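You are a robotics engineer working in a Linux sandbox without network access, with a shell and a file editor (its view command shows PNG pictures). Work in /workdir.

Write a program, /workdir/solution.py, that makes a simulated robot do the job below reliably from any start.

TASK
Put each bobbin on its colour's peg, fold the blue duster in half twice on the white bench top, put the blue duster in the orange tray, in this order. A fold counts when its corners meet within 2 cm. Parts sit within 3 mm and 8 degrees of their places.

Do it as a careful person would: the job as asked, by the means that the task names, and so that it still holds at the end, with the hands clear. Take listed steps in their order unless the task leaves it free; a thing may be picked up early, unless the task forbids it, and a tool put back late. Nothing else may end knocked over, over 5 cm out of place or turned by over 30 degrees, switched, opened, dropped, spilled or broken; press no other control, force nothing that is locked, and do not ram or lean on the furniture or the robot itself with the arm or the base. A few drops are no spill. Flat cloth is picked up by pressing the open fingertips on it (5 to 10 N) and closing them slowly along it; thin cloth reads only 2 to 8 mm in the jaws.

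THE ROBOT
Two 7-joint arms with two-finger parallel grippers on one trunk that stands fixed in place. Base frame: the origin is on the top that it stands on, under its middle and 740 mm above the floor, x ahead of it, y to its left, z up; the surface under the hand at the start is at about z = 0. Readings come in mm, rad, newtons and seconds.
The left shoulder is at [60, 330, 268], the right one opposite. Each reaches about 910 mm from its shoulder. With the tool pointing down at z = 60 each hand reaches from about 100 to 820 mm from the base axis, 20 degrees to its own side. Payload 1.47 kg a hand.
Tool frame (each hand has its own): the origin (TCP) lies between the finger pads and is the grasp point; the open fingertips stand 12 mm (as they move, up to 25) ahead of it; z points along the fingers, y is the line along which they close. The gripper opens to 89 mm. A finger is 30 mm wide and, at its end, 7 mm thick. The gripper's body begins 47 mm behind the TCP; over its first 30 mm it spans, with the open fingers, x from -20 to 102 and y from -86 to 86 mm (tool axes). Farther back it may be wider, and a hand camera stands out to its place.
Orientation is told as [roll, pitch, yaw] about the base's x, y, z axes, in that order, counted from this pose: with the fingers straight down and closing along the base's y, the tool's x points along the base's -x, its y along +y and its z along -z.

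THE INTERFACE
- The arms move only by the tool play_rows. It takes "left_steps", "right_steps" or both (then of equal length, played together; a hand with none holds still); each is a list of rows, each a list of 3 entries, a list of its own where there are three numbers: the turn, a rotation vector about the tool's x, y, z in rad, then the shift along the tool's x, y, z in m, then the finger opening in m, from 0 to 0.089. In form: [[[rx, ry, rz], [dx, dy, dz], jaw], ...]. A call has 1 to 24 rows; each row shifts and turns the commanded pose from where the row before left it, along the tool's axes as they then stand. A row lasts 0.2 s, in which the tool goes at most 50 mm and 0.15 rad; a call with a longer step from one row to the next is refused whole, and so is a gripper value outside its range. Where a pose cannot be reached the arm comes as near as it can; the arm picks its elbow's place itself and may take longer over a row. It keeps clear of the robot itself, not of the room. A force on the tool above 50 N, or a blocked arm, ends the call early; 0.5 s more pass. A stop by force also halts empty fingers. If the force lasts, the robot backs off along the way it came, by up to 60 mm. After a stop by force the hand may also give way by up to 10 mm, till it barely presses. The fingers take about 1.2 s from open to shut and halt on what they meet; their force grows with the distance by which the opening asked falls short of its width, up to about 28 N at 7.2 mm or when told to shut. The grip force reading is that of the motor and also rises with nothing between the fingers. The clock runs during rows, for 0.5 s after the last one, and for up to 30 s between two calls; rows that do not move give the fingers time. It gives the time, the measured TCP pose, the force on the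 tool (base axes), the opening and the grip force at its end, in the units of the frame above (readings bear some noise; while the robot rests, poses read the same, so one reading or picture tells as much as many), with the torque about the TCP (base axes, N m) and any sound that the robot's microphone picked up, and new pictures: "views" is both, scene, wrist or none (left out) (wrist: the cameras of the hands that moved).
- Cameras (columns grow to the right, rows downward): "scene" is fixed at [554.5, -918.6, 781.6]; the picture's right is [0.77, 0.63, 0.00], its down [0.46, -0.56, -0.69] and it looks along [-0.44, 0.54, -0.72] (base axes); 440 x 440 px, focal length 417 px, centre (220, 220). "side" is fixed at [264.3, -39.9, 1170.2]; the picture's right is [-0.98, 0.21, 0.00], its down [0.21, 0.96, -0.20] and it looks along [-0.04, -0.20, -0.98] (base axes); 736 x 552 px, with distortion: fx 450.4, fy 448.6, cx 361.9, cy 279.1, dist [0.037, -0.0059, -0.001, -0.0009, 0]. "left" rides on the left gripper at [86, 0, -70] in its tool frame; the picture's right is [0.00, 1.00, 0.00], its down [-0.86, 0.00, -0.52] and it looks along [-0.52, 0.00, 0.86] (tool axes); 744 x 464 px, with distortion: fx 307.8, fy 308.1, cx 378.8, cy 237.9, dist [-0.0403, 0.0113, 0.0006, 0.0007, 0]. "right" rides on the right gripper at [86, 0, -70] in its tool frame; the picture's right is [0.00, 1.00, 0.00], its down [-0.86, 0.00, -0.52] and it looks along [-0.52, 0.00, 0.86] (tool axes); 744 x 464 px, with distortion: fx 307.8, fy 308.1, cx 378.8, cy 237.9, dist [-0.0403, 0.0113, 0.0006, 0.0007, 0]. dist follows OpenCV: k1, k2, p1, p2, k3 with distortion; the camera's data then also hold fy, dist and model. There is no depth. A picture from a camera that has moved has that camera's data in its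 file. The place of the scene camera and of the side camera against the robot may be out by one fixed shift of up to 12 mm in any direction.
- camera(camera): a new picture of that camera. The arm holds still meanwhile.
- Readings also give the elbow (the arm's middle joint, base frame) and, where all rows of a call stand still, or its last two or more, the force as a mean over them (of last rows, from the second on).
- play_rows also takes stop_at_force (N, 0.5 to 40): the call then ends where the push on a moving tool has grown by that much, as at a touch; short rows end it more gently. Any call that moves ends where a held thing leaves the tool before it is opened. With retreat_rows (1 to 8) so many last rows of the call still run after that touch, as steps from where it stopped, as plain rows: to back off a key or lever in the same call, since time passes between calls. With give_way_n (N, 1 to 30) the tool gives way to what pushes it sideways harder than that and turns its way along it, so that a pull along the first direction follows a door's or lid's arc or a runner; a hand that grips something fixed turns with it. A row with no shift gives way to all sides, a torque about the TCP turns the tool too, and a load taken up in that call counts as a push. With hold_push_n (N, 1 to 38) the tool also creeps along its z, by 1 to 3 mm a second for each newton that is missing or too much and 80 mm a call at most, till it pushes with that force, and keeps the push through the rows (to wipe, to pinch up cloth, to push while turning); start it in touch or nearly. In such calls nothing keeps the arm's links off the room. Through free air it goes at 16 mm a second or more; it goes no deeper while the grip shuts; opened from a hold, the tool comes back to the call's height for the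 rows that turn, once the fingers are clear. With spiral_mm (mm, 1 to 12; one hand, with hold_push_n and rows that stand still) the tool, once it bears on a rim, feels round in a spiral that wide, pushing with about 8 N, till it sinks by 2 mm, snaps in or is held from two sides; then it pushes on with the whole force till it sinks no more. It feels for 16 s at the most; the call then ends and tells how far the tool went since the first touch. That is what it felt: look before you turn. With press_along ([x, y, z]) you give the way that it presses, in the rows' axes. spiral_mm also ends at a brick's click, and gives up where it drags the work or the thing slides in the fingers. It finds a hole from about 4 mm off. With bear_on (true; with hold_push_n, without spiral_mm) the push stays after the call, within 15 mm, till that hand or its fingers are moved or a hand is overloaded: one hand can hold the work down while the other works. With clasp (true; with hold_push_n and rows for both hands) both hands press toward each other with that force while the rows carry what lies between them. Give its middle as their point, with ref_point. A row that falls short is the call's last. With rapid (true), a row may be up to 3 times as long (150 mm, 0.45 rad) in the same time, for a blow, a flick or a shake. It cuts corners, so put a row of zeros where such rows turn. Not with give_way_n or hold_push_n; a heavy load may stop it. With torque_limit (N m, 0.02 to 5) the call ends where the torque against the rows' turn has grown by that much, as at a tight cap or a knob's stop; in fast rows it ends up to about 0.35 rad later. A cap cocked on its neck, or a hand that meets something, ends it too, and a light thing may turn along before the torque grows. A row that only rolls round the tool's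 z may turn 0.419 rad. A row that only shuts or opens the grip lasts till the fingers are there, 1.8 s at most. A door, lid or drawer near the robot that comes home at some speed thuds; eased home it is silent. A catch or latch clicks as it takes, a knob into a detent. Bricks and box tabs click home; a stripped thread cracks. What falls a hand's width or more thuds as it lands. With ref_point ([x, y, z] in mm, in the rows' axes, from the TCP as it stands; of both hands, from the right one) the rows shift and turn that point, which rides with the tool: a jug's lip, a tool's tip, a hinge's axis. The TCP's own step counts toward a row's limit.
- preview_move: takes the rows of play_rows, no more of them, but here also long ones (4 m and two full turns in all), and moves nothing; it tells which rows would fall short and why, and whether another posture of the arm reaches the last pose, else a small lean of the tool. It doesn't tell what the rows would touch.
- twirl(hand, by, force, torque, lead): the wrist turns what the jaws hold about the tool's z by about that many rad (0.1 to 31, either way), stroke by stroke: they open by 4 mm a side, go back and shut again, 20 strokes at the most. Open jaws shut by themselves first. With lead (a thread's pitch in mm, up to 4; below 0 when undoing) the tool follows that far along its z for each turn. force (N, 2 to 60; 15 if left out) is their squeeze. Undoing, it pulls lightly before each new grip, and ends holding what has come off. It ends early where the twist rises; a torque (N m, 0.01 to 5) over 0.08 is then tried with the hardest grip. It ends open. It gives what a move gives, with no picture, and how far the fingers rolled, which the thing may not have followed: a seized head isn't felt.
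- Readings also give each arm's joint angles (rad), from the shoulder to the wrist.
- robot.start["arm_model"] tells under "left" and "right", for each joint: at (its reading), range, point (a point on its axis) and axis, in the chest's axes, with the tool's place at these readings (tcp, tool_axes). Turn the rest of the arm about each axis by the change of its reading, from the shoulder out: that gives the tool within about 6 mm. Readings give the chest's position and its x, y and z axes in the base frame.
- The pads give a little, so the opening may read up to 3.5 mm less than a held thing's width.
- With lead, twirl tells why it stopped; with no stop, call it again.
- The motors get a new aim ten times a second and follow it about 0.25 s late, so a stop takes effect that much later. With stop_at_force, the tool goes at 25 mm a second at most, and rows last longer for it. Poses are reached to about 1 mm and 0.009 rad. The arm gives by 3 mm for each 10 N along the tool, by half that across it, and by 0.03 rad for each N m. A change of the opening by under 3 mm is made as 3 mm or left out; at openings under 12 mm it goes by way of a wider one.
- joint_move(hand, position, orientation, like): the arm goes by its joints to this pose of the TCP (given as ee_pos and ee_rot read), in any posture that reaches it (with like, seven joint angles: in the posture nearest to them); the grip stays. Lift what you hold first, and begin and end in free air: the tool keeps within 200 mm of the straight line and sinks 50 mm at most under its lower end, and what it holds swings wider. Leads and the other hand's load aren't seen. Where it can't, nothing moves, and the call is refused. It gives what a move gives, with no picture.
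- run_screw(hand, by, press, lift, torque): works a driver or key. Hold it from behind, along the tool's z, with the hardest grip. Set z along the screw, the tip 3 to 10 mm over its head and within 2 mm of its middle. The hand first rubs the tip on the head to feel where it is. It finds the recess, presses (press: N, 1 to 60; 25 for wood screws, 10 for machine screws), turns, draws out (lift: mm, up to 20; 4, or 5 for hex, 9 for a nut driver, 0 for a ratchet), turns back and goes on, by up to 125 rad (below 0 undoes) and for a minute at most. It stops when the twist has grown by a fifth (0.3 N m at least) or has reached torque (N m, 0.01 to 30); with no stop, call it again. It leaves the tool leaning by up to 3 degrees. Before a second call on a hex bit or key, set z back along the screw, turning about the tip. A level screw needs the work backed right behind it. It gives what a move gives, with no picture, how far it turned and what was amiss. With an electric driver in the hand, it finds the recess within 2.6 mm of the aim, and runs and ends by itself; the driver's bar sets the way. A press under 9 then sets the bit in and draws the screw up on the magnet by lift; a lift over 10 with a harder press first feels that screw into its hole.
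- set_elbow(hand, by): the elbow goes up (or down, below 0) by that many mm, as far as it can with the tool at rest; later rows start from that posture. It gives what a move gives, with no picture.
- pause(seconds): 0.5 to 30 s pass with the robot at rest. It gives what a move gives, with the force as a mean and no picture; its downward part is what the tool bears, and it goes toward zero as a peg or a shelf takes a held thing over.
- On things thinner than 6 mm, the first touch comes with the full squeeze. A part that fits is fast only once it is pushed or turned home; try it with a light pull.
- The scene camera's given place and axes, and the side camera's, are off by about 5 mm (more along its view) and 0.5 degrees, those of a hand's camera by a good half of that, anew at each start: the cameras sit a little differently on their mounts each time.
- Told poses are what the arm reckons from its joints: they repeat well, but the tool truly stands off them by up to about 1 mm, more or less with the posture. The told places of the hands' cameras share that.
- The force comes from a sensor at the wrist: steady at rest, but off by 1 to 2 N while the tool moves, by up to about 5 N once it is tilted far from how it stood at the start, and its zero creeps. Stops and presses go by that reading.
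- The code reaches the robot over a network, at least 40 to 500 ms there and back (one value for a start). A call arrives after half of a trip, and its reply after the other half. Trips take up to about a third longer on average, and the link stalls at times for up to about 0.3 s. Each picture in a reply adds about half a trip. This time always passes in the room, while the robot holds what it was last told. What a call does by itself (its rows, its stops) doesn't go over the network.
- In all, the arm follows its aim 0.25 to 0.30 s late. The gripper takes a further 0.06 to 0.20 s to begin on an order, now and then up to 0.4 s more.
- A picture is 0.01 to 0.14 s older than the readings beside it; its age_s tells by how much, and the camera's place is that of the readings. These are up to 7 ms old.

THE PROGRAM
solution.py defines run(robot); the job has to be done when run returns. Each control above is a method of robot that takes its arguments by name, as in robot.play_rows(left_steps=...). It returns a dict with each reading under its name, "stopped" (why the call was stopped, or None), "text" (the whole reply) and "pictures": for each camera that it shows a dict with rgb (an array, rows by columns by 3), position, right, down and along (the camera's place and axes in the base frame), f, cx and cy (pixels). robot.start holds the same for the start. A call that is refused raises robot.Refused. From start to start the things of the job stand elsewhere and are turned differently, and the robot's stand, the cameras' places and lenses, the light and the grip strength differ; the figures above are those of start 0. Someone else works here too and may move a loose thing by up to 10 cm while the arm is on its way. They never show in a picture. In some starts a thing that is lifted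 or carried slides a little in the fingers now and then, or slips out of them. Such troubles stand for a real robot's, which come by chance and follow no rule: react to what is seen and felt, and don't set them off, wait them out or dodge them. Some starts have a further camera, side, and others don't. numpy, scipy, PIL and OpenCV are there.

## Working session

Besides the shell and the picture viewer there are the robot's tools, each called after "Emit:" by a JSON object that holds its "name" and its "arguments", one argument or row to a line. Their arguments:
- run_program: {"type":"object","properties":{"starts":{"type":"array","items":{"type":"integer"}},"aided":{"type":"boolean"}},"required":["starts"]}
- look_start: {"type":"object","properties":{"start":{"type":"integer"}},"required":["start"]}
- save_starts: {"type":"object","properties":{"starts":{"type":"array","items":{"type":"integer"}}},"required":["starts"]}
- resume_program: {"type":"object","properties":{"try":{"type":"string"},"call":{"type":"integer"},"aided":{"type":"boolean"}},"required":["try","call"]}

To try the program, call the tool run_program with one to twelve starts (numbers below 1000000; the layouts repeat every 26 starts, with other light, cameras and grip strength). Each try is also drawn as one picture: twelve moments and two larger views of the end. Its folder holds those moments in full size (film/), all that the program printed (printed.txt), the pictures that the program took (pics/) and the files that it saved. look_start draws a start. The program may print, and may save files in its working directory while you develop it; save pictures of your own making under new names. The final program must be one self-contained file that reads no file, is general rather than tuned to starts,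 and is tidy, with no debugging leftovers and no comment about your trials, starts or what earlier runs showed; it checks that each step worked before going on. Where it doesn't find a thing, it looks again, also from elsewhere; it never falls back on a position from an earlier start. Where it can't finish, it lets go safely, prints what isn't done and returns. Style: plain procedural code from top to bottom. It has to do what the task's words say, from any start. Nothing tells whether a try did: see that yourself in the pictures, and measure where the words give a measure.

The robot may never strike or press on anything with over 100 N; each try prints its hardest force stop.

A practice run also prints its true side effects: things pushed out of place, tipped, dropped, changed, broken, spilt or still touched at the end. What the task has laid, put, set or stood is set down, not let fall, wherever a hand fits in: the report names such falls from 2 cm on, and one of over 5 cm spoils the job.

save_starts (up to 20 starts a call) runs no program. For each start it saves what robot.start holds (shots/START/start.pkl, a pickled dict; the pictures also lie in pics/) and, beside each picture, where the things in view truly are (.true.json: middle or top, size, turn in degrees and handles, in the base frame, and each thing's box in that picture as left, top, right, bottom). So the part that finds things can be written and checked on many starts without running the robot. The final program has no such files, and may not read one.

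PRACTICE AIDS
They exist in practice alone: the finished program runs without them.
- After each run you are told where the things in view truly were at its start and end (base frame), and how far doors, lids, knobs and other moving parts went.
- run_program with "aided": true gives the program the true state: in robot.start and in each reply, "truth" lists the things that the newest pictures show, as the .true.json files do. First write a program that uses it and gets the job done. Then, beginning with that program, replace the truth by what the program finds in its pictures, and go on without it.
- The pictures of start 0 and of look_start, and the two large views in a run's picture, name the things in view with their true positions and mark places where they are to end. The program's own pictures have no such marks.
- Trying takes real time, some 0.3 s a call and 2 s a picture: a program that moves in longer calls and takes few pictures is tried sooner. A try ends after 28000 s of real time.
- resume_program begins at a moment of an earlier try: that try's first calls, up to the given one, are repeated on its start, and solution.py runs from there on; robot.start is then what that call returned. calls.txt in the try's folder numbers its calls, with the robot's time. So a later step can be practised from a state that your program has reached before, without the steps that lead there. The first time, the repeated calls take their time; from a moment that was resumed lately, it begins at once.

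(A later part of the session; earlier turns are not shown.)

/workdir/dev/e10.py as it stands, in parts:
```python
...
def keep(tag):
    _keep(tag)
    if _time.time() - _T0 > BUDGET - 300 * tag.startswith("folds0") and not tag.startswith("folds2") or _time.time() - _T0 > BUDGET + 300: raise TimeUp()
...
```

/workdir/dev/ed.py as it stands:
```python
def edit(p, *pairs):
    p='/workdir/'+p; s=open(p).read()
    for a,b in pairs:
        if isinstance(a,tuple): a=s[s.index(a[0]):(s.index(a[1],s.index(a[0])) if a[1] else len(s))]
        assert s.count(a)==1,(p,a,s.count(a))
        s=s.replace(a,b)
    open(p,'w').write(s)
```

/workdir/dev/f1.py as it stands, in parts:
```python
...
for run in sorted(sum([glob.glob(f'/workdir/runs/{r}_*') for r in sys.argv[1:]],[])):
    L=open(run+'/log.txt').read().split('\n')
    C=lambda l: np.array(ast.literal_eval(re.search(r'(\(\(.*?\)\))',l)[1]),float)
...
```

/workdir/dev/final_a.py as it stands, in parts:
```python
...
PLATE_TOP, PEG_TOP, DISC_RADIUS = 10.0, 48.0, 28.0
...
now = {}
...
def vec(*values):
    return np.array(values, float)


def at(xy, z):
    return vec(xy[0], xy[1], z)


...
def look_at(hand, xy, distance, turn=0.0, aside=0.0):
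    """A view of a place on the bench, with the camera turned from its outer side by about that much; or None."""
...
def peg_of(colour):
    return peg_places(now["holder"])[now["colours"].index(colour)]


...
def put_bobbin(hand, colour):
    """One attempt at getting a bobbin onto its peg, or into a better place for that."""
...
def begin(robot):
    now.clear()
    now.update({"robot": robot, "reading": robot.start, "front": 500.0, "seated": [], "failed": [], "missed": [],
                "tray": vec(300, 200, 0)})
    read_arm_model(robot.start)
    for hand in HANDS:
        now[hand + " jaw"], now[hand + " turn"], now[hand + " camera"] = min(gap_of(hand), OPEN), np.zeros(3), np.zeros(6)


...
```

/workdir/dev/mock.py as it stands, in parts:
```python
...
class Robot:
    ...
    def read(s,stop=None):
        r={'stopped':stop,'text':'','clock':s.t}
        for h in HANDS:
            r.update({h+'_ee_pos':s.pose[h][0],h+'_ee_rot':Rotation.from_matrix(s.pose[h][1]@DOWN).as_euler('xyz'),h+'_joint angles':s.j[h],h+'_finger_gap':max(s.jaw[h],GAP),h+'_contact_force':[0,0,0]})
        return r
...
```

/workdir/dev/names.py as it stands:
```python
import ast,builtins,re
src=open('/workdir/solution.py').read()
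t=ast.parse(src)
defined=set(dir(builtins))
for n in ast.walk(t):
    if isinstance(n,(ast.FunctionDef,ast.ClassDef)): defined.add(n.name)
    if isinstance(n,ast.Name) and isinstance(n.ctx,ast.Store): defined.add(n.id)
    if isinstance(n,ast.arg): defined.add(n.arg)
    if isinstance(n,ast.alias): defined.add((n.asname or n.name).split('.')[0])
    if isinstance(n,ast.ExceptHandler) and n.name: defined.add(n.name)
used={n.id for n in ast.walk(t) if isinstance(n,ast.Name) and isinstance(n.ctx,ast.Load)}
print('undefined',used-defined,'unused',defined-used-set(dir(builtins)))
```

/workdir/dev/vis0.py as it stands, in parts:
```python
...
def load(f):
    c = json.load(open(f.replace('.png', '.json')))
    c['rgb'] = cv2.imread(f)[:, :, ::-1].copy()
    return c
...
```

Emit:
{"name": "run_program", "arguments": {
  "starts": [208,210,212,214,215,216,218,220,222,226,228,230],
  "aided": true
}}

```text
start 208: the program ran to its end; ended at 695 s after 428 calls; force stops 0; side effects: wiping cloth is still touched; picture: runs/056_start208/film.png
truly, at the start (base frame, mm): bobbin holder middle [61.0, -539.0, 24.0], turned 91.0 degrees; red wire bobbin middle [276.0, -560.0, 23.0], turned 75.0 degrees; white wire bobbin middle [372.0, -533.0, 23.0], turned -3.0 degrees; green wire bobbin middle [382.0, -600.0, 23.0], turned 54.0 degrees; blue wire bobbin middle [393.0, -397.0, 23.0], turned 12.0 degrees; black wire bobbin middle [303.0, -465.0, 23.0], turned -161.0 degrees; yellow wire bobbin middle [319.0, -702.0, 23.0], turned 135.0 degrees; blue duster middle [256.0, -198.0, 19.0], its own corners [[223.0, -225.0, 1.0], [145.0, -143.0, 1.0], [313.0, -187.0, 1.0], [335.0, -334.0, 1.0]], 29% lying open; white bench top top [110.0, -260.0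, 0.0], turned 90.0 degrees; cloth tray top [260.0, 125.0, 4.0], turned 90.0 degrees; orange tray middle [260.0, 125.0, 14.0], turned 90.0 degrees
truly, at the end (base frame, mm): bobbin holder middle [61.0, -539.0, 24.0], turned 91.0 degrees; red wire bobbin middle [96.0, -606.0, 33.0], turned 63.0 degrees; white wire bobbin middle [96.0, -538.0, 33.0], turned -49.0 degrees; green wire bobbin middle [94.0, -470.0, 33.0], turned 18.0 degrees; blue wire bobbin middle [29.0, -608.0, 33.0], turned -68.0 degrees; black wire bobbin middle [28.0, -540.0, 33.0], turned 154.0 degrees; yellow wire bobbin middle [26.0, -472.0, 33.0], turned 88.0 degrees; blue duster middle [348.0, -76.0, 52.0], its own corners [[411.0, -27.0, 189.0], [446.0, -210.0, 12.0], [450.0, -215.0, 1.0], [403.0, -26.0, 188.0]], 28% lying open; white bench top top [110.0, -260.0, 0.0], turned 90.0 degrees; cloth tray top [260.0, 125.0, 4.0], turned 90.0 degrees; orange tray middle [260.0, 125.0, 14.0], turned 90.0 degrees
Cut short by the practice time budget.

start 210: the program ran to its end; ended at 692 s after 379 calls; force stops 0; side effects: wiping cloth is still touched; picture: runs/056_start210/film.png
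truly, at the start (base frame, mm): bobbin holder middle [42.0, -574.0, 24.0], turned 119.0 degrees; red wire bobbin middle [241.0, -597.0, 23.0], turned -92.0 degrees; white wire bobbin middle [372.0, -545.0, 23.0], turned 60.0 degrees; green wire bobbin middle [269.0, -446.0, 23.0], turned -163.0 degrees; blue wire bobbin middle [381.0, -632.0, 23.0], turned 16.0 degrees; black wire bobbin middle [321.0, -782.0, 23.0], turned 26.0 degrees; yellow wire bobbin middle [404.0, -472.0, 23.0], turned -164.0 degrees; blue duster middle [264.0, -238.0, 22.0], its own corners [[248.0, -260.0, 1.0], [156.0, -190.0, 1.0], [355.0, -242.0, 6.0], [337.0, -379.0, 1.0]], 21% lying open; white bench top top [110.0, -260.0, 0.0], turned 90.0 degrees; cloth tray top [260.0, 125.0, 4.0], turned 90.0 degrees; orange tray middle [260.0, 125.0, 14.0], turned 90.0 degrees
truly, at the end (base frame, mm): bobbin holder middle [42.0, -574.0, 24.0], turned 119.0 degrees; red wire bobbin middle [105.0, -616.0, 33.0], turned -117.0 degrees; white wire bobbin middle [72.0, -558.0, 33.0], turned 38.0 degrees; green wire bobbin middle [39.0, -498.0, 33.0], turned 129.0 degrees; blue wire bobbin middle [46.0, -650.0, 33.0], turned -33.0 degrees; black wire bobbin middle [12.0, -591.0, 33.0], turned -15.0 degrees; yellow wire bobbin middle [-21.0, -532.0, 33.0], turned 107.0 degrees; blue duster middle [240.0, -291.0, 16.0], its own corners [[374.0, -286.0, 1.0], [195.0, -102.0, 43.0], [247.0, -363.0, 1.0], [221.0, -537.0, 17.0]], 44% lying open; white bench top top [110.0, -260.0, 0.0], turned 90.0 degrees; cloth tray top [260.0, 125.0, 4.0], turned 90.0 degrees; orange tray middle [260.0, 125.0, 14.0], turned 90.0 degrees
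Cut short by the practice time budget.

start 212: the program ran to its end; ended at 309 s after 178 calls; force stops 0; side effects: none; picture: runs/056_start212/film.png
truly, at the start (base frame, mm): bobbin holder middle [160.0, -516.0, 24.0], turned -129.0 degrees; red wire bobbin middle [328.0, -571.0, 23.0], turned -82.0 degrees; white wire bobbin middle [347.0, -631.0, 23.0], turned -179.0 degrees; green wire bobbin middle [414.0, -568.0, 23.0], turned 57.0 degrees; blue wire bobbin middle [273.0, -268.0, 23.0], turned 21.0 degrees; black wire bobbin middle [392.0, -347.0, 23.0], turned 103.0 degrees; yellow wire bobbin middle [460.0, -298.0, 23.0], turned -175.0 degrees; blue duster middle [353.0, -66.0, 20.0], its own corners [[337.0, -98.0, 1.0], [237.0, -42.0, 1.0], [439.0, -56.0, 1.0], [414.0, -201.0, 5.0]], 24% lying open; white bench top top [160.0, -110.0, 0.0], turned 90.0 degrees; cloth tray top [310.0, 275.0, 4.0], turned 90.0 degrees; orange tray middle [310.0, 275.0, 14.0], turned 90.0 degrees
truly, at the end (base frame, mm): bobbin holder middle [157.0, -508.0, 24.0], turned -128.0 degrees; red wire bobbin middle [172.0, -433.0, 33.0], turned -128.0 degrees; white wire bobbin middle [130.0, -487.0, 33.0], turned 162.0 degrees; green wire bobbin middle [89.0, -541.0, 33.0], turned 9.0 degrees; blue wire bobbin middle [226.0, -474.0, 33.0], turned -36.0 degrees; black wire bobbin middle [185.0, -529.0, 33.0], turned 48.0 degrees; yellow wire bobbin middle [143.0, -583.0, 33.0], turned 109.0 degrees; blue duster middle [353.0, -66.0, 20.0], its own corners [[337.0, -98.0, 1.0], [237.0, -42.0, 1.0], [439.0, -56.0, 1.0], [414.0, -201.0, 5.0]], 24% lying open; white bench top top [160.0, -110.0, 0.0], turned 90.0 degrees; cloth tray top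 [310.0, 275.0, 4.0], turned 90.0 degrees; orange tray middle [310.0, 275.0, 14.0], turned 90.0 degrees
Stopped, as these bobbins are not on their pegs: red. Not done: the red bobbin on its peg, the duster folded twice and in the tray

start 214: the program ran to its end; ended at 770 s after 443 calls; force stops 0; side effects: wiping cloth is still touched; picture: runs/056_start214/film.png
truly, at the start (base frame, mm): bobbin holder middle [65.0, -575.0, 24.0], turned -81.0 degrees; red wire bobbin middle [318.0, -352.0, 23.0], turned 164.0 degrees; white wire bobbin middle [199.0, -453.0, 23.0], turned 115.0 degrees; green wire bobbin middle [412.0, -632.0, 23.0], turned 101.0 degrees; blue wire bobbin middle [197.0, -535.0, 23.0], turned -91.0 degrees; black wire bobbin middle [240.0, -322.0, 23.0], turned -150.0 degrees; yellow wire bobbin middle [413.0, -450.0, 23.0], turned 79.0 degrees; blue duster middle [370.0, -168.0, 22.0], its own corners [[358.0, -209.0, 1.0], [272.0, -123.0, 1.0], [432.0, -167.0, 1.0], [373.0, -247.0, 14.0]], 21% lying open; white bench top top [160.0, -210.0, 0.0], turned 90.0 degrees; cloth tray top [310.0, 175.0, 4.0], turned 90.0 degrees; orange tray middle [310.0, 175.0, 14.0], turned 90.0 degrees
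truly, at the end (base frame, mm): bobbin holder middle [65.0, -575.0, 24.0], turned -80.0 degrees; red wire bobbin middle [19.0, -514.0, 33.0], turned 66.0 degrees; white wire bobbin middle [31.0, -581.0, 33.0], turned 58.0 degrees; green wire bobbin middle [42.0, -648.0, 33.0], turned 49.0 degrees; blue wire bobbin middle [87.0, -503.0, 33.0], turned 63.0 degrees; black wire bobbin middle [98.0, -569.0, 33.0], turned 111.0 degrees; yellow wire bobbin middle [109.0, -637.0, 33.0], turned 17.0 degrees; blue duster middle [366.0, -213.0, 18.0], its own corners [[383.0, -403.0, 121.0], [474.0, -404.0, 1.0], [475.0, -13.0, 1.0], [380.0, -38.0, 119.0]], 51% lying open; white bench top top [160.0, -210.0, 0.0], turned 90.0 degrees; cloth tray top [310.0, 175.0, 4.0], turned 90.0 degrees; orange tray middle [310.0, 175.0, 14.0], turned 90.0 degrees
Cut short by the practice time budget.

start 215: the program ran to its end; ended at 622 s after 358 calls; force stops 0; side effects: none; picture: runs/056_start215/film.png
truly, at the start (base frame, mm): bobbin holder middle [89.0, -621.0, 24.0], turned -140.0 degrees; red wire bobbin middle [269.0, -486.0, 23.0], turned 5.0 degrees; white wire bobbin middle [331.0, -596.0, 23.0], turned -25.0 degrees; green wire bobbin middle [393.0, -529.0, 23.0], turned 11.0 degrees; blue wire bobbin middle [320.0, -742.0, 23.0], turned -18.0 degrees; black wire bobbin middle [412.0, -442.0, 23.0], turned 98.0 degrees; yellow wire bobbin middle [397.0, -740.0, 23.0], turned -12.0 degrees; blue duster middle [237.0, -260.0, 22.0], its own corners [[225.0, -280.0, 1.0], [135.0, -226.0, 2.0], [280.0, -255.0, 16.0], [265.0, -369.0, 9.0]], 19% lying open; white bench top top [110.0, -260.0, 0.0], turned 90.0 degrees; cloth tray top [260.0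, 125.0, 4.0], turned 90.0 degrees; orange tray middle [260.0, 125.0, 14.0], turned 90.0 degrees
truly, at the end (base frame, mm): bobbin holder middle [89.0, -621.0, 24.0], turned -140.0 degrees; red wire bobbin middle [118.0, -551.0, 33.0], turned -34.0 degrees; white wire bobbin middle [67.0, -595.0, 33.0], turned -70.0 degrees; green wire bobbin middle [15.0, -639.0, 33.0], turned -57.0 degrees; blue wire bobbin middle [163.0, -603.0, 33.0], turned -45.0 degrees; black wire bobbin middle [111.0, -647.0, 33.0], turned 34.0 degrees; yellow wire bobbin middle [58.0, -691.0, 33.0], turned -53.0 degrees; blue duster middle [369.0, -142.0, 5.0], its own corners [[472.0, -212.0, 1.0], [473.0, -217.0, 2.0], [481.0, -213.0, 6.0], [481.0, -222.0, 7.0]], 26% lying open; white bench top top [110.0, -260.0, 0.0], turned 90.0 degrees; cloth tray top [260.0, 125.0, 4.0], turned 90.0 degrees; orange tray middle [260.0, 125.0, 14.0], turned 90.0 degrees
Cut short by the practice time budget.

start 216: the program ran to its end; ended at 658 s after 407 calls; force stops 0; side effects: wiping cloth is still touched; picture: runs/056_start216/film.png
truly, at the start (base frame, mm): bobbin holder middle [70.0, -502.0, 24.0], turned 153.0 degrees; red wire bobbin middle [388.0, -779.0, 23.0], turned 156.0 degrees; white wire bobbin middle [316.0, -511.0, 23.0], turned 166.0 degrees; green wire bobbin middle [376.0, -682.0, 23.0], turned -179.0 degrees; blue wire bobbin middle [410.0, -429.0, 23.0], turned 35.0 degrees; black wire bobbin middle [271.0, -728.0, 23.0], turned 102.0 degrees; yellow wire bobbin middle [303.0, -629.0, 23.0], turned -130.0 degrees; blue duster middle [299.0, -272.0, 22.0], its own corners [[279.0, -302.0, 1.0], [199.0, -220.0, 1.0], [342.0, -274.0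, 33.0], [374.0, -397.0, 1.0]], 21% lying open; white bench top top [110.0, -260.0, 0.0], turned 90.0 degrees; cloth tray top [260.0, 125.0, 4.0], turned 90.0 degrees; orange tray middle [260.0, 125.0, 14.0], turned 90.0 degrees
truly, at the end (base frame, mm): bobbin holder middle [70.0, -501.0, 24.0], turned 153.0 degrees; red wire bobbin middle [146.0, -502.0, 33.0], turned 146.0 degrees; white wire bobbin middle [85.0, -471.0, 33.0], turned 122.0 degrees; green wire bobbin middle [24.0, -440.0, 33.0], turned 130.0 degrees; blue wire bobbin middle [116.0, -562.0, 33.0], turned -26.0 degrees; black wire bobbin middle [55.0, -531.0, 33.0], turned 72.0 degrees; yellow wire bobbin middle [-5.0, -501.0, 33.0], turned 171.0 degrees; blue duster middle [155.0, 133.0, 172.0], its own corners [[173.0, 40.0, 263.0], [169.0, 35.0, 262.0], [171.0, 42.0, 263.0], [171.0, 42.0, 261.0]], 8% lying open; white bench top top [110.0, -260.0, 0.0], turned 90.0 degrees; cloth tray top [260.0, 125.0, 4.0], turned 90.0 degrees; orange tray middle [260.0, 125.0, 14.0], turned 90.0 degrees
Cut short by the practice time budget.

start 218: the program ran to its end; ended at 612 s after 376 calls; force stops 0; side effects: wiping cloth is still touched; picture: runs/056_start218/film.png
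truly, at the start (base frame, mm): bobbin holder middle [99.0, -523.0, 24.0], turned 143.0 degrees; red wire bobbin middle [211.0, -331.0, 23.0], turned -127.0 degrees; white wire bobbin middle [402.0, -315.0, 23.0], turned -165.0 degrees; green wire bobbin middle [321.0, -304.0, 23.0], turned 60.0 degrees; blue wire bobbin middle [301.0, -411.0, 23.0], turned -99.0 degrees; black wire bobbin middle [431.0, -456.0, 23.0], turned -1.0 degrees; yellow wire bobbin middle [343.0, -569.0, 23.0], turned -167.0 degrees; blue duster middle [339.0, -68.0, 20.0], its own corners [[311.0, -86.0, 1.0], [261.0, 19.0, 3.0], [400.0, -87.0, 1.0], [354.0, -229.0, 1.0]], 23% lying open; white bench top top [160.0, -110.0, 0.0], turned 90.0 degrees; cloth tray top [310.0, 275.0, 4.0], turned 90.0 degrees; orange tray middle [310.0, 275.0, 14.0], turned 90.0 degrees
truly, at the end (base frame, mm): bobbin holder middle [97.0, -519.0, 24.0], turned 142.0 degrees; red wire bobbin middle [172.0, -534.0, 33.0], turned 172.0 degrees; white wire bobbin middle [118.0, -493.0, 33.0], turned 113.0 degrees; green wire bobbin middle [64.0, -450.0, 33.0], turned -50.0 degrees; blue wire bobbin middle [130.0, -588.0, 33.0], turned -154.0 degrees; black wire bobbin middle [76.0, -547.0, 33.0], turned -68.0 degrees; yellow wire bobbin middle [22.0, -505.0, 33.0], turned 131.0 degrees; blue duster middle [315.0, 278.0, 10.0], its own corners [[399.0, 191.0, 35.0], [387.0, 187.0, 36.0], [393.0, 190.0, 32.0], [398.0, 190.0, 37.0]], 25% lying open; white bench top top [160.0, -110.0, 0.0], turned 90.0 degrees; cloth tray top [310.0, 275.0, 4.0], turned 90.0 degrees; orange tray middle [310.0, 275.0, 14.0], turned 90.0 degrees
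Cut short by the practice time budget.

start 220: the program ran to its end; ended at 613 s after 408 calls; force stops 0; side effects: wiping cloth is still touched; picture: runs/056_start220/film.png
truly, at the start (base frame, mm): bobbin holder middle [18.0, -554.0, 24.0], turned 76.0 degrees; red wire bobbin middle [165.0, -562.0, 23.0], turned 95.0 degrees; white wire bobbin middle [358.0, -445.0, 23.0], turned -105.0 degrees; green wire bobbin middle [354.0, -632.0, 23.0], turned 133.0 degrees; blue wire bobbin middle [166.0, -732.0, 23.0], turned 10.0 degrees; black wire bobbin middle [249.0, -407.0, 23.0], turned 155.0 degrees; yellow wire bobbin middle [367.0, -723.0, 23.0], turned -65.0 degrees; blue duster middle [321.0, -204.0, 22.0], its own corners [[309.0, -240.0, 1.0], [205.0, -161.0, 2.0], [388.0, -187.0, 1.0], [437.0, -312.0, 2.0]], 22% lying open; white bench top top [110.0, -260.0, 0.0], turned 90.0 degrees; cloth tray top [260.0, 125.0, 4.0], turned 90.0 degrees; orange tray middle [260.0, 125.0, 14.0], turned 90.0 degrees
truly, at the end (base frame, mm): bobbin holder middle [17.0, -554.0, 24.0], turned 76.0 degrees; red wire bobbin middle [34.0, -628.0, 33.0], turned 66.0 degrees; white wire bobbin middle [51.0, -562.0, 33.0], turned -176.0 degrees; green wire bobbin middle [66.0, -496.0, 33.0], turned 137.0 degrees; blue wire bobbin middle [-32.0, -612.0, 33.0], turned -23.0 degrees; black wire bobbin middle [-15.0, -546.0, 33.0], turned 62.0 degrees; yellow wire bobbin middle [1.0, -480.0, 33.0], turned -124.0 degrees; blue duster middle [395.0, 121.0, 174.0], its own corners [[406.0, 30.0, 266.0], [405.0, 31.0, 273.0], [407.0, 33.0, 273.0], [406.0, 32.0, 267.0]], 7% lying open; white bench top top [110.0, -260.0, 0.0], turned 90.0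 degrees; cloth tray top [260.0, 125.0, 4.0], turned 90.0 degrees; orange tray middle [260.0, 125.0, 14.0], turned 90.0 degrees
Cut short by the practice time budget.

start 222: the program ran to its end; ended at 629 s after 390 calls; force stops 0; side effects: wiping cloth is still touched; picture: runs/056_start222/film.png
truly, at the start (base frame, mm): bobbin holder middle [185.0, -574.0, 24.0], turned -92.0 degrees; red wire bobbin middle [357.0, -519.0, 23.0], turned 92.0 degrees; white wire bobbin middle [304.0, -596.0, 23.0], turned -72.0 degrees; green wire bobbin middle [285.0, -743.0, 23.0], turned -40.0 degrees; blue wire bobbin middle [378.0, -658.0, 23.0], turned -31.0 degrees; black wire bobbin middle [454.0, -329.0, 23.0], turned 165.0 degrees; yellow wire bobbin middle [348.0, -381.0, 23.0], turned 54.0 degrees; blue duster middle [322.0, -200.0, 23.0], its own corners [[298.0, -220.0, 1.0], [249.0, -110.0, 2.0], [377.0, -234.0, 10.0], [281.0, -305.0, 12.0]], 20% lying open; white bench top top [160.0, -210.0, 0.0], turned 90.0 degrees; cloth tray top [310.0, 175.0, 4.0], turned 90.0 degrees; orange tray middle [310.0, 175.0, 14.0], turned 90.0 degrees
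truly, at the end (base frame, mm): bobbin holder middle [185.0, -572.0, 24.0], turned -91.0 degrees; red wire bobbin middle [152.0, -504.0, 33.0], turned 62.0 degrees; white wire bobbin middle [151.0, -571.0, 33.0], turned -93.0 degrees; green wire bobbin middle [149.0, -639.0, 33.0], turned -53.0 degrees; blue wire bobbin middle [220.0, -506.0, 33.0], turned -36.0 degrees; black wire bobbin middle [219.0, -573.0, 33.0], turned 109.0 degrees; yellow wire bobbin middle [217.0, -641.0, 33.0], turned -11.0 degrees; blue duster middle [400.0, -194.0, 4.0], its own corners [[517.0, -383.0, 15.0], [379.0, -384.0, 12.0], [351.0, -96.0, 26.0], [513.0, -3.0, 13.0]], 51% lying open; white bench top top [160.0, -210.0, 0.0], turned 90.0 degrees; cloth tray top [310.0, 175.0, 4.0], turned 90.0 degrees; orange tray middle [310.0, 175.0, 14.0], turned 90.0 degrees
Cut short by the practice time budget.

start 226: the program ran to its end; ended at 632 s after 372 calls; force stops 0; side effects: wiping cloth is still touched; picture: runs/056_start226/film.png
truly, at the start (base frame, mm): bobbin holder middle [112.0, -576.0, 24.0], turned 95.0 degrees; red wire bobbin middle [399.0, -450.0, 23.0], turned 13.0 degrees; white wire bobbin middle [475.0, -443.0, 23.0], turned 31.0 degrees; green wire bobbin middle [200.0, -371.0, 23.0], turned -3.0 degrees; blue wire bobbin middle [310.0, -388.0, 23.0], turned 110.0 degrees; black wire bobbin middle [258.0, -312.0, 23.0], turned -180.0 degrees; yellow wire bobbin middle [271.0, -593.0, 23.0], turned 87.0 degrees; blue duster middle [298.0, -154.0, 22.0], its own corners [[285.0, -187.0, 1.0], [196.0, -113.0, 1.0], [356.0, -160.0, 5.0], [346.0, -292.0, 1.0]], 22% lying open; white bench top top [160.0, -210.0, 0.0], turned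 90.0 degrees; cloth tray top [310.0, 175.0, 4.0], turned 90.0 degrees; orange tray middle [310.0, 175.0, 14.0], turned 90.0 degrees
truly, at the end (base frame, mm): bobbin holder middle [112.0, -576.0, 24.0], turned 95.0 degrees; red wire bobbin middle [153.0, -640.0, 33.0], turned -40.0 degrees; white wire bobbin middle [146.0, -573.0, 33.0], turned -24.0 degrees; green wire bobbin middle [140.0, -505.0, 33.0], turned -11.0 degrees; blue wire bobbin middle [85.0, -647.0, 33.0], turned 38.0 degrees; black wire bobbin middle [79.0, -579.0, 33.0], turned 90.0 degrees; yellow wire bobbin middle [73.0, -511.0, 33.0], turned 52.0 degrees; blue duster middle [443.0, 171.0, 175.0], its own corners [[455.0, 81.0, 266.0], [454.0, 82.0, 275.0], [453.0, 79.0, 269.0], [454.0, 79.0, 268.0]], 7% lying open; white bench top top [160.0, -210.0, 0.0], turned 90.0 degrees; cloth tray top [310.0, 175.0, 4.0], turned 90.0 degrees; orange tray middle [310.0, 175.0, 14.0], turned 90.0 degrees
Cut short by the practice time budget.

start 228: the program ran to its end; ended at 683 s after 425 calls; force stops 0; side effects: none; picture: runs/056_start228/film.png
truly, at the start (base frame, mm): bobbin holder middle [53.0, -534.0, 24.0], turned 19.0 degrees; red wire bobbin middle [399.0, -339.0, 23.0], turned 170.0 degrees; white wire bobbin middle [321.0, -576.0, 23.0], turned -77.0 degrees; green wire bobbin middle [395.0, -538.0, 23.0], turned -20.0 degrees; blue wire bobbin middle [373.0, -459.0, 23.0], turned 87.0 degrees; black wire bobbin middle [228.0, -489.0, 23.0], turned -27.0 degrees; yellow wire bobbin middle [279.0, -701.0, 23.0], turned -55.0 degrees; blue duster middle [287.0, -224.0, 21.0], its own corners [[247.0, -254.0, 4.0], [201.0, -145.0, 2.0], [365.0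, -256.0, 1.0], [353.0, -367.0, 1.0]], 26% lying open; white bench top top [110.0, -260.0, 0.0], turned 90.0 degrees; cloth tray top [260.0, 125.0, 4.0], turned 90.0 degrees; orange tray middle [260.0, 125.0, 14.0], turned 90.0 degrees
truly, at the end (base frame, mm): bobbin holder middle [54.0, -532.0, 24.0], turned 18.0 degrees; red wire bobbin middle [0.0, -586.0, 33.0], turned 65.0 degrees; white wire bobbin middle [65.0, -564.0, 33.0], turned -137.0 degrees; green wire bobbin middle [129.0, -543.0, 33.0], turned -60.0 degrees; blue wire bobbin middle [-22.0, -521.0, 33.0], turned -10.0 degrees; black wire bobbin middle [44.0, -499.0, 33.0], turned -80.0 degrees; yellow wire bobbin middle [108.0, -478.0, 33.0], turned -51.0 degrees; blue duster middle [284.0, 107.0, 9.0], its own corners [[384.0, 27.0, 11.0], [371.0, 28.0, 14.0], [381.0, 25.0, 5.0], [379.0, 21.0, 8.0]], 26% lying open; white bench top top [110.0, -260.0, 0.0], turned 90.0 degrees; cloth tray top [260.0, 125.0, 4.0], turned 90.0 degrees; orange tray middle [260.0, 125.0, 14.0], turned 90.0 degrees
Done: the bobbins are on their pegs, and the duster lies in the tray, folded twice.

start 230: the program ran to its end; ended at 725 s after 440 calls; force stops 0; side effects: wiping cloth is still touched; picture: runs/056_start230/film.png
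truly, at the start (base frame, mm): bobbin holder middle [85.0, -573.0, 24.0], turned -124.0 degrees; red wire bobbin middle [314.0, -521.0, 23.0], turned 109.0 degrees; white wire bobbin middle [448.0, -532.0, 23.0], turned 90.0 degrees; green wire bobbin middle [170.0, -367.0, 23.0], turned -73.0 degrees; blue wire bobbin middle [449.0, -711.0, 23.0], turned -104.0 degrees; black wire bobbin middle [392.0, -593.0, 23.0], turned 82.0 degrees; yellow wire bobbin middle [460.0, -636.0, 23.0], turned -7.0 degrees; blue duster middle [344.0, -152.0, 21.0], its own corners [[330.0, -182.0, 1.0], [218.0, -113.0, 1.0], [418.0, -135.0, 1.0], [458.0, -275.0, 9.0]], 24% lying open; white bench top top [160.0, -210.0, 0.0], turned 90.0 degrees; cloth tray top [310.0, 175.0, 4.0], turned 90.0 degrees; orange tray middle [310.0, 175.0, 14.0], turned 90.0 degrees
truly, at the end (base frame, mm): bobbin holder middle [85.0, -573.0, 24.0], turned -124.0 degrees; red wire bobbin middle [95.0, -498.0, 33.0], turned 67.0 degrees; white wire bobbin middle [57.0, -555.0, 33.0], turned 44.0 degrees; green wire bobbin middle [19.0, -611.0, 33.0], turned -155.0 degrees; blue wire bobbin middle [151.0, -536.0, 33.0], turned -126.0 degrees; black wire bobbin middle [113.0, -592.0, 33.0], turned 6.0 degrees; yellow wire bobbin middle [75.0, -649.0, 33.0], turned -42.0 degrees; blue duster middle [374.0, -222.0, 17.0], its own corners [[379.0, -30.0, 109.0], [494.0, -37.0, 1.0], [492.0, -418.0, 3.0], [381.0, -408.0, 113.0]], 54% lying open; white bench top top [160.0, -210.0, 0.0], turned 90.0 degrees; cloth tray top [310.0, 175.0, 4.0], turned 90.0 degrees; orange tray middle [310.0, 175.0, 14.0], turned 90.0 degrees
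Cut short by the practice time budget.
```

```bash
cd /workdir && cp dev/final_a.py solution.py; R=$(ls runs | tail -1 | cut -c1-3); python3 dev/f2.py $R | cut -c1-200; grep "VERDICT 2\|END\|meet\|CRASH\|TIME UP" runs/$R*/log.txt | sed 's/runs\///; s/\/log.txt//' | cut -c1-120; python3 dev/f1.py $R | tail -1
```

```text
056_start215 tip-edge   6 y -218 hd   1 lo-seen [2. 5.] lo moved [-0. -2.] [4. 1.] up-seen [-3.  0.] up moved [16.  0.] up-lo [ 8. -3.] pairs 5 9  12.48 188.63
056_start216 tip-edge -18 y -220 hd   3 lo-seen [0. 6.] lo moved [ 2. -1.] [ 1. -1.] up-seen [-6.  3.] up moved [ 2. -2.] up-lo [-7. -2.] pairs 7 13  6.61 194.19
056_start218 tip-edge -16 y -217 hd   2 lo-seen [0. 6.] lo moved [ 5. -2.] [ 2. -0.] up-seen [-8.  6.] up moved [ 6. -6.] up-lo [-10.  -4.] pairs 5 5  10.09 192.45
056_start220 tip-edge -54 y -223 hd  -2 lo-seen [0. 3.] lo moved [-0. -2.] [ 2. -2.] up-seen [-4.  5.] up moved [ 8. -4.] up-lo [2. 2.] pairs 1 4  5.17 194.73
056_start226 tip-edge  -1 y -196 hd   2 lo-seen [-1.  2.] lo moved [-0.  0.] [ 0. -0.] up-seen [-9.  1.] up moved [8. 1.] up-lo [1. 0.] pairs 3 4  4.66 195.98
056_start228 tip-edge  -1 y -214 hd   4 lo-seen [-2.  1.] lo moved [0. 0.] [ 1. -0.] up-seen [-6.  9.] up moved [10. -2.] up-lo [4. 7.] pairs 7 5  8.01 196.39
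[ 0.  4. -0. -2.  1. -0. -6.  4.  8. -2.  2. -1.] [1. 2. 2. 1. 1. 1. 2. 3. 4. 3. 6. 4.]
056_start208:[690|2356|c428] TIME UP
056_start210:[690|2364|c379] TIME UP
056_start212:[309|478|c178] END (238, 238)
056_start214:[765|2372|c442] TIME UP
056_start215:[619|2350|c358] TIME UP
056_start216:[608|2066|c373] VERDICT 2 True pic 96 bench (16, 27)
056_start216:[658|2353|c407] TIME UP
056_start218:[544|1922|c337] VERDICT 2 True pic 92 bench (14, 17)
056_start218:[610|2364|c376] TIME UP
056_start220:[565|2085|c380] VERDICT 2 True pic 109 bench (6, 9)
056_start220:[612|2356|c408] TIME UP
056_start222:[622|2365|c390] TIME UP
056_start226:[573|2063|c338] VERDICT 2 True pic 94 bench (4, 10)
056_start226:[629|2386|c372] TIME UP
056_start228:[589|1711|c363] VERDICT 2 True pic 97 bench (15, 15)
056_start228:[681|2150|c422] VERDICT 2 True pic 116 tray (13, 14)
056_start228:[683|2155|c425] meet ([386.8  25.9], 4.03) 1.91
056_start228:[683|2155|c425] END (13, 14)
056_start230:[723|2355|c440] TIME UP
[-4. -1.  1.  1.  6.  3.  0.  2.  0. -0.  1. -1.  7. -2. -3. -2.] [3. 5. 1. 1. 1. 2. 3. 4. 1. 2. 2. 1. 2. 2. 2. 4.]
```

```bash
cd /workdir && cmp solution.py dev/final_a.py && echo final-in-place; grep -v "truth\|survey" runs/056_start212/log.txt | tail -22 | cut -c1-190; sed -n '/^def put_bobbins/,/^# ---/p' solution.py | head -60
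```

```text
final-in-place
[270|414|c146] search red ([ 174.2 -433.6   10. ], 0.94) None
[270|414|c146] closely red ([ 174.3 -433.6   10. ], 0.95) None
[273|419|c149] search red ([ 174.  -433.6   10. ], 0.94) None
[273|419|c149] closely red ([ 174.1 -433.7   10. ], 0.98) None
[277|425|c152] search red ([ 174.1 -433.7   10. ], 0.96) None
[277|425|c152] closely red ([ 174.2 -433.8   10. ], 0.99) None
[280|431|c155] search red ([ 174.1 -433.7   10. ], 0.97) None
[280|431|c155] closely red ([ 174.3 -433.8   10. ], 0.96) None
[284|438|c158] search red ([ 174.1 -433.7   10. ], 0.96) None
[284|438|c158] closely red ([ 174.3 -433.7   10. ], 0.99) None
[288|445|c161] search red ([ 174.2 -433.8   10. ], 0.96) None
[288|445|c161] closely red ([ 174.  -433.7   10. ], 0.97) None
[291|452|c164] search red ([ 174.1 -433.7   10. ], 0.90) None
[291|452|c164] closely red ([ 174.1 -433.7   10. ], 0.93) None
[295|458|c167] search red ([ 174.4 -433.7   10. ], 0.97) None
[295|458|c167] closely red ([ 174.3 -433.7   10. ], 0.96) None
[298|464|c170] search red ([ 174.2 -433.7   10. ], 0.93) None
[298|464|c170] closely red ([ 174.  -433.5   10. ], 0.95) None
[302|470|c173] search red ([ 174.2 -433.7   10. ], 0.96) None
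[302|470|c173] closely red ([ 174.2 -433.7   10. ], 0.97) None
[304|472|c174] GAVE UP these bobbins are not on their pegs: red
[309|478|c178] END (238, 238)
def put_bobbins(hand):
    calibrate_on_holder(hand)
    views = [{**view, **corrected(view["told"], now[hand + " camera"])} for view in now.pop("survey")]
    now["spots"] = {colour: bobbin_anywhere(views, colour) for colour in COLOURS}
    map_room(views)
    for colour in sorted(COLOURS, key=lambda c: turn_of(hand, c)) * 3:
        for _ in range(5):
            if colour not in now["seated"]:
                put_bobbin(hand, colour)
    go(hand, jaw=OPEN)
    missing = [colour for colour in COLOURS if colour not in now["seated"]]
    if missing:
        raise GiveUp("these bobbins are not on their pegs: " + ", ".join(missing))


# ---------------------------------------------------------------- duster and tray in pictures
```

```bash
cd /workdir && sed -n '/^def put_bobbin(/,/^def put_bobbins/p' solution.py; sed -n '/^def is_seated/,/^def /p;/^def seated/,/^def /p' solution.py | head -30; grep -n "red" runs/056_start212/log.txt | head -24 | cut -c1-200; grep -n "holder" runs/056_start212/log.txt | tail -5 | cut -c1-160
```

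```text
def put_bobbin(hand, colour):
    """One attempt at getting a bobbin onto its peg, or into a better place for that."""
    spot, obstacles = now["spots"][colour], obstacles_for(colour)
    if spot is None or (spot[2] > 0 and norm(spot[:2] - peg_of(colour)) < 10):
        view = look_at(hand, peg_of(colour), 220) if spot is not None else None
        if view and track_holder(view) and is_seated(view, colour):
            now["seated"].append(colour)
        else:
            search_bobbin(hand, colour)
        return
    pitches = sorted((0, -8, -15, -22, -26, 15), key=lambda p: now["failed"].count((colour, p)))
    pitches = (p for p in pitches if any(approaches(hand, at(peg_of(colour), PLATE_TOP), p)))
    pitch = next((p for p in pitches if any(approaches(hand, spot, p, obstacles))), None)
    if pitch is None or now["failed"].count((colour, pitch)) > 1:
        shift_bobbin(hand, colour)
        now["failed"] = [entry for entry in now["failed"] if entry[0] != colour]
    elif not hover_over(hand, approaches(hand, spot, pitch, obstacles)):
        now["failed"].append((colour, pitch))
    elif take_bobbin(hand, colour):
        spot = now["spots"][colour]
        if seat_bobbin(hand, colour, pitch):
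            release_bobbin(hand)
            now["spots"][colour] = at(peg_of(colour), PLATE_TOP)
            if is_seated(look(hand), colour):
                now["seated"].append(colour)
        else:
            now["failed"] += [(colour, pitch)] * holds_bobbin(hand)
            take_off_peg(hand, colour)
            set_down(hand, colour, approaches(hand, spot, pitch, obstacles))


def turn_of(hand, colour):
    """Pegs close to the arm come first, as the hand leans over the others there; then the bobbins nearest the holder."""
    spot = now["spots"][colour]
    return min(norm(peg_of(colour) - foot(hand)), 165), np.inf if spot is None else norm(spot[:2] - now["holder"][:2])


def put_bobbins(hand):
def is_seated(view, colour):
    top = PLATE_TOP + BOBBIN_HEIGHT
    seen = see_bobbin(view, colour, peg_of(colour) - 10, peg_of(colour) + 10, top)
    return seen is not None and norm(seen[0] - peg_of(colour)) < 5


def put_bobbin(hand, colour):
1:[9|12|c5] survey right 514.50 954.00 ([ 154. -468.  141.], (blue, red, yellow, black, white, green), 0.60)
2:[13|18|c7] survey right 514.50 954.00 ([ 162. -512.   51.], (yellow, black, blue, green, white, red), 0.94)
3:[19|26|c10] survey right 514.50 954.00 ([ 106. -476.   51.], (green, white, red, black, yellow, blue), 0.39)
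8:[36|62|c18] spots {red: [ 329.8 -571.6    0. ], yellow: [ 462.1 -298.2    0. ], green: [ 417.1 -568.6    0. ], blue: [ 274.9 -268.1    0. ], white: [ 349.1 -631.8    0. ], black: [ 393.8 -347.5    0
9:[36|62|c18] bobbin red [ 329.8 -571.6    0. ] pitch -15
10:[47|72|c21] take red [ 329.8 -571.6    0. ] ([ 329.6 -571.3    0. ], 0.95)
11:[50|75|c23] take red [ 329.6 -571.3    0. ] ([ 329.5 -571.     0. ], 0.87)
17:[66|95|c33] lowered [-0.4 -0.4 33.9] (-3.30, -1.60, -2.10)
19:[92|139|c37] seated red ([ 173.3 -433. ], 0.97) [ 178.6 -441.4]
20:[97|147|c40] search red ([ 173.2 -433.5   10. ], 0.93) None
21:[97|147|c40] closely red ([ 173.2 -433.4   10. ], 0.93) None
22:[101|153|c43] search red ([ 173.1 -433.5   10. ], 0.95) None
23:[101|153|c43] closely red ([ 173.  -433.6   10. ], 0.90) None
24:[104|158|c46] search red ([ 173.  -433.5   10. ], 0.91) None
25:[104|158|c46] closely red ([ 173.2 -433.6   10. ], 0.91) None
26:[108|163|c49] search red ([ 173.1 -433.6   10. ], 0.92) None
27:[108|163|c49] closely red ([ 173.3 -433.6   10. ], 0.92) None
36:[131|193|c64] lowered [-0.4 -0.4 35.5] (0.00, 0.20, -1.90)
48:[167|242|c83] lowered [-0.5 -0.3 35.1] (-1.60, -0.40, -0.70)
60:[200|297|c103] lowered [-0.3 -0.7  0. ] (1.20, -1.00, -2.00)
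70:[226|337|c121] lowered [-0.1 -1.1  0.2] (0.30, 1.60, 3.40)
80:[254|381|c139] lowered [ 0.1 -0.4 34.4] (-0.20, 0.10, -1.90)
84:[270|414|c146] search red ([ 174.2 -433.6   10. ], 0.94) None
85:[270|414|c146] closely red ([ 174.3 -433.6   10. ], 0.95) None
58:[196|290|c102] holder [ 159.5 -507.7   52.5] 261
67:[220|326|c118] holder [ 159.2 -507.8   52.5] 184
68:[222|330|c120] holder [ 159.1 -507.5   52.5] 173
77:[249|373|c136] holder [ 159.2 -507.6   52.6] 123
78:[251|377|c138] holder [ 159.1 -507.8   52.5] 117
```

```bash
cd /workdir && cat > /tmp/ed3.py <<'E'
exec(open('dev/ed.py').read())
edit('src/30_bobbins.py',
 ('view = look_at(hand, peg_of(colour), 220) if spot is not None else None','view = look_at(hand, peg_of(colour), 220) if spot is not None or colour in now["set on"] else None'),
 ('''            now["spots"][colour] = at(peg_of(colour), PLATE_TOP)
''','''            now["spots"][colour] = at(peg_of(colour), PLATE_TOP)
            now["set on"].append(colour)
'''))
edit('src/90_main.py',('''"seated": [], "failed": [], "missed": [],
                "tray"''','''"set on": [], "seated": [], "failed": [],
                "missed": [], "tray"'''))
E
python3 /tmp/ed3.py && python3 build.py final && python3 dev/names.py && diff dev/final_a.py solution.py; python3 - <<'E'
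import pickle, types, solution as s
s.begin(types.SimpleNamespace(start=pickle.load(open('shots/0/start.pkl','rb'))))
s.now.update(spots={'red':None,'blue':None}, holder=s.vec(159,-508,52), colours=list(s.COLOURS)); s.now['set on'].append('red')
calls=[]
s.obstacles_for=lambda c:None; s.look_at=lambda *a:{'v':1}; s.track_holder=lambda v:True; s.is_seated=lambda v,c:True; s.search_bobbin=lambda h,c:calls.append(c)
s.put_bobbin('right','red'); s.put_bobbin('right','blue'); print(s.now['seated'],calls,s.TIME_LIMIT)
E
grep -c "BUDGET\|_TRUTH\|cloth_log\|keep(" solution.py
```

```text
1844 lines
undefined set() unused {'run', '_'}
993c993
<         view = look_at(hand, peg_of(colour), 220) if spot is not None else None
---
>         view = look_at(hand, peg_of(colour), 220) if spot is not None or colour in now["set on"] else None
1011a1012
>             now["set on"].append(colour)
1818,1819c1819,1820
<     now.update({"robot": robot, "reading": robot.start, "front": 500.0, "seated": [], "failed": [], "missed": [],
<                 "tray": vec(300, 200, 0)})
---
>     now.update({"robot": robot, "reading": robot.start, "front": 500.0, "set on": [], "seated": [], "failed": [],
>                 "missed": [], "tray": vec(300, 200, 0)})
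['red'] ['blue'] 5000.0
0
```

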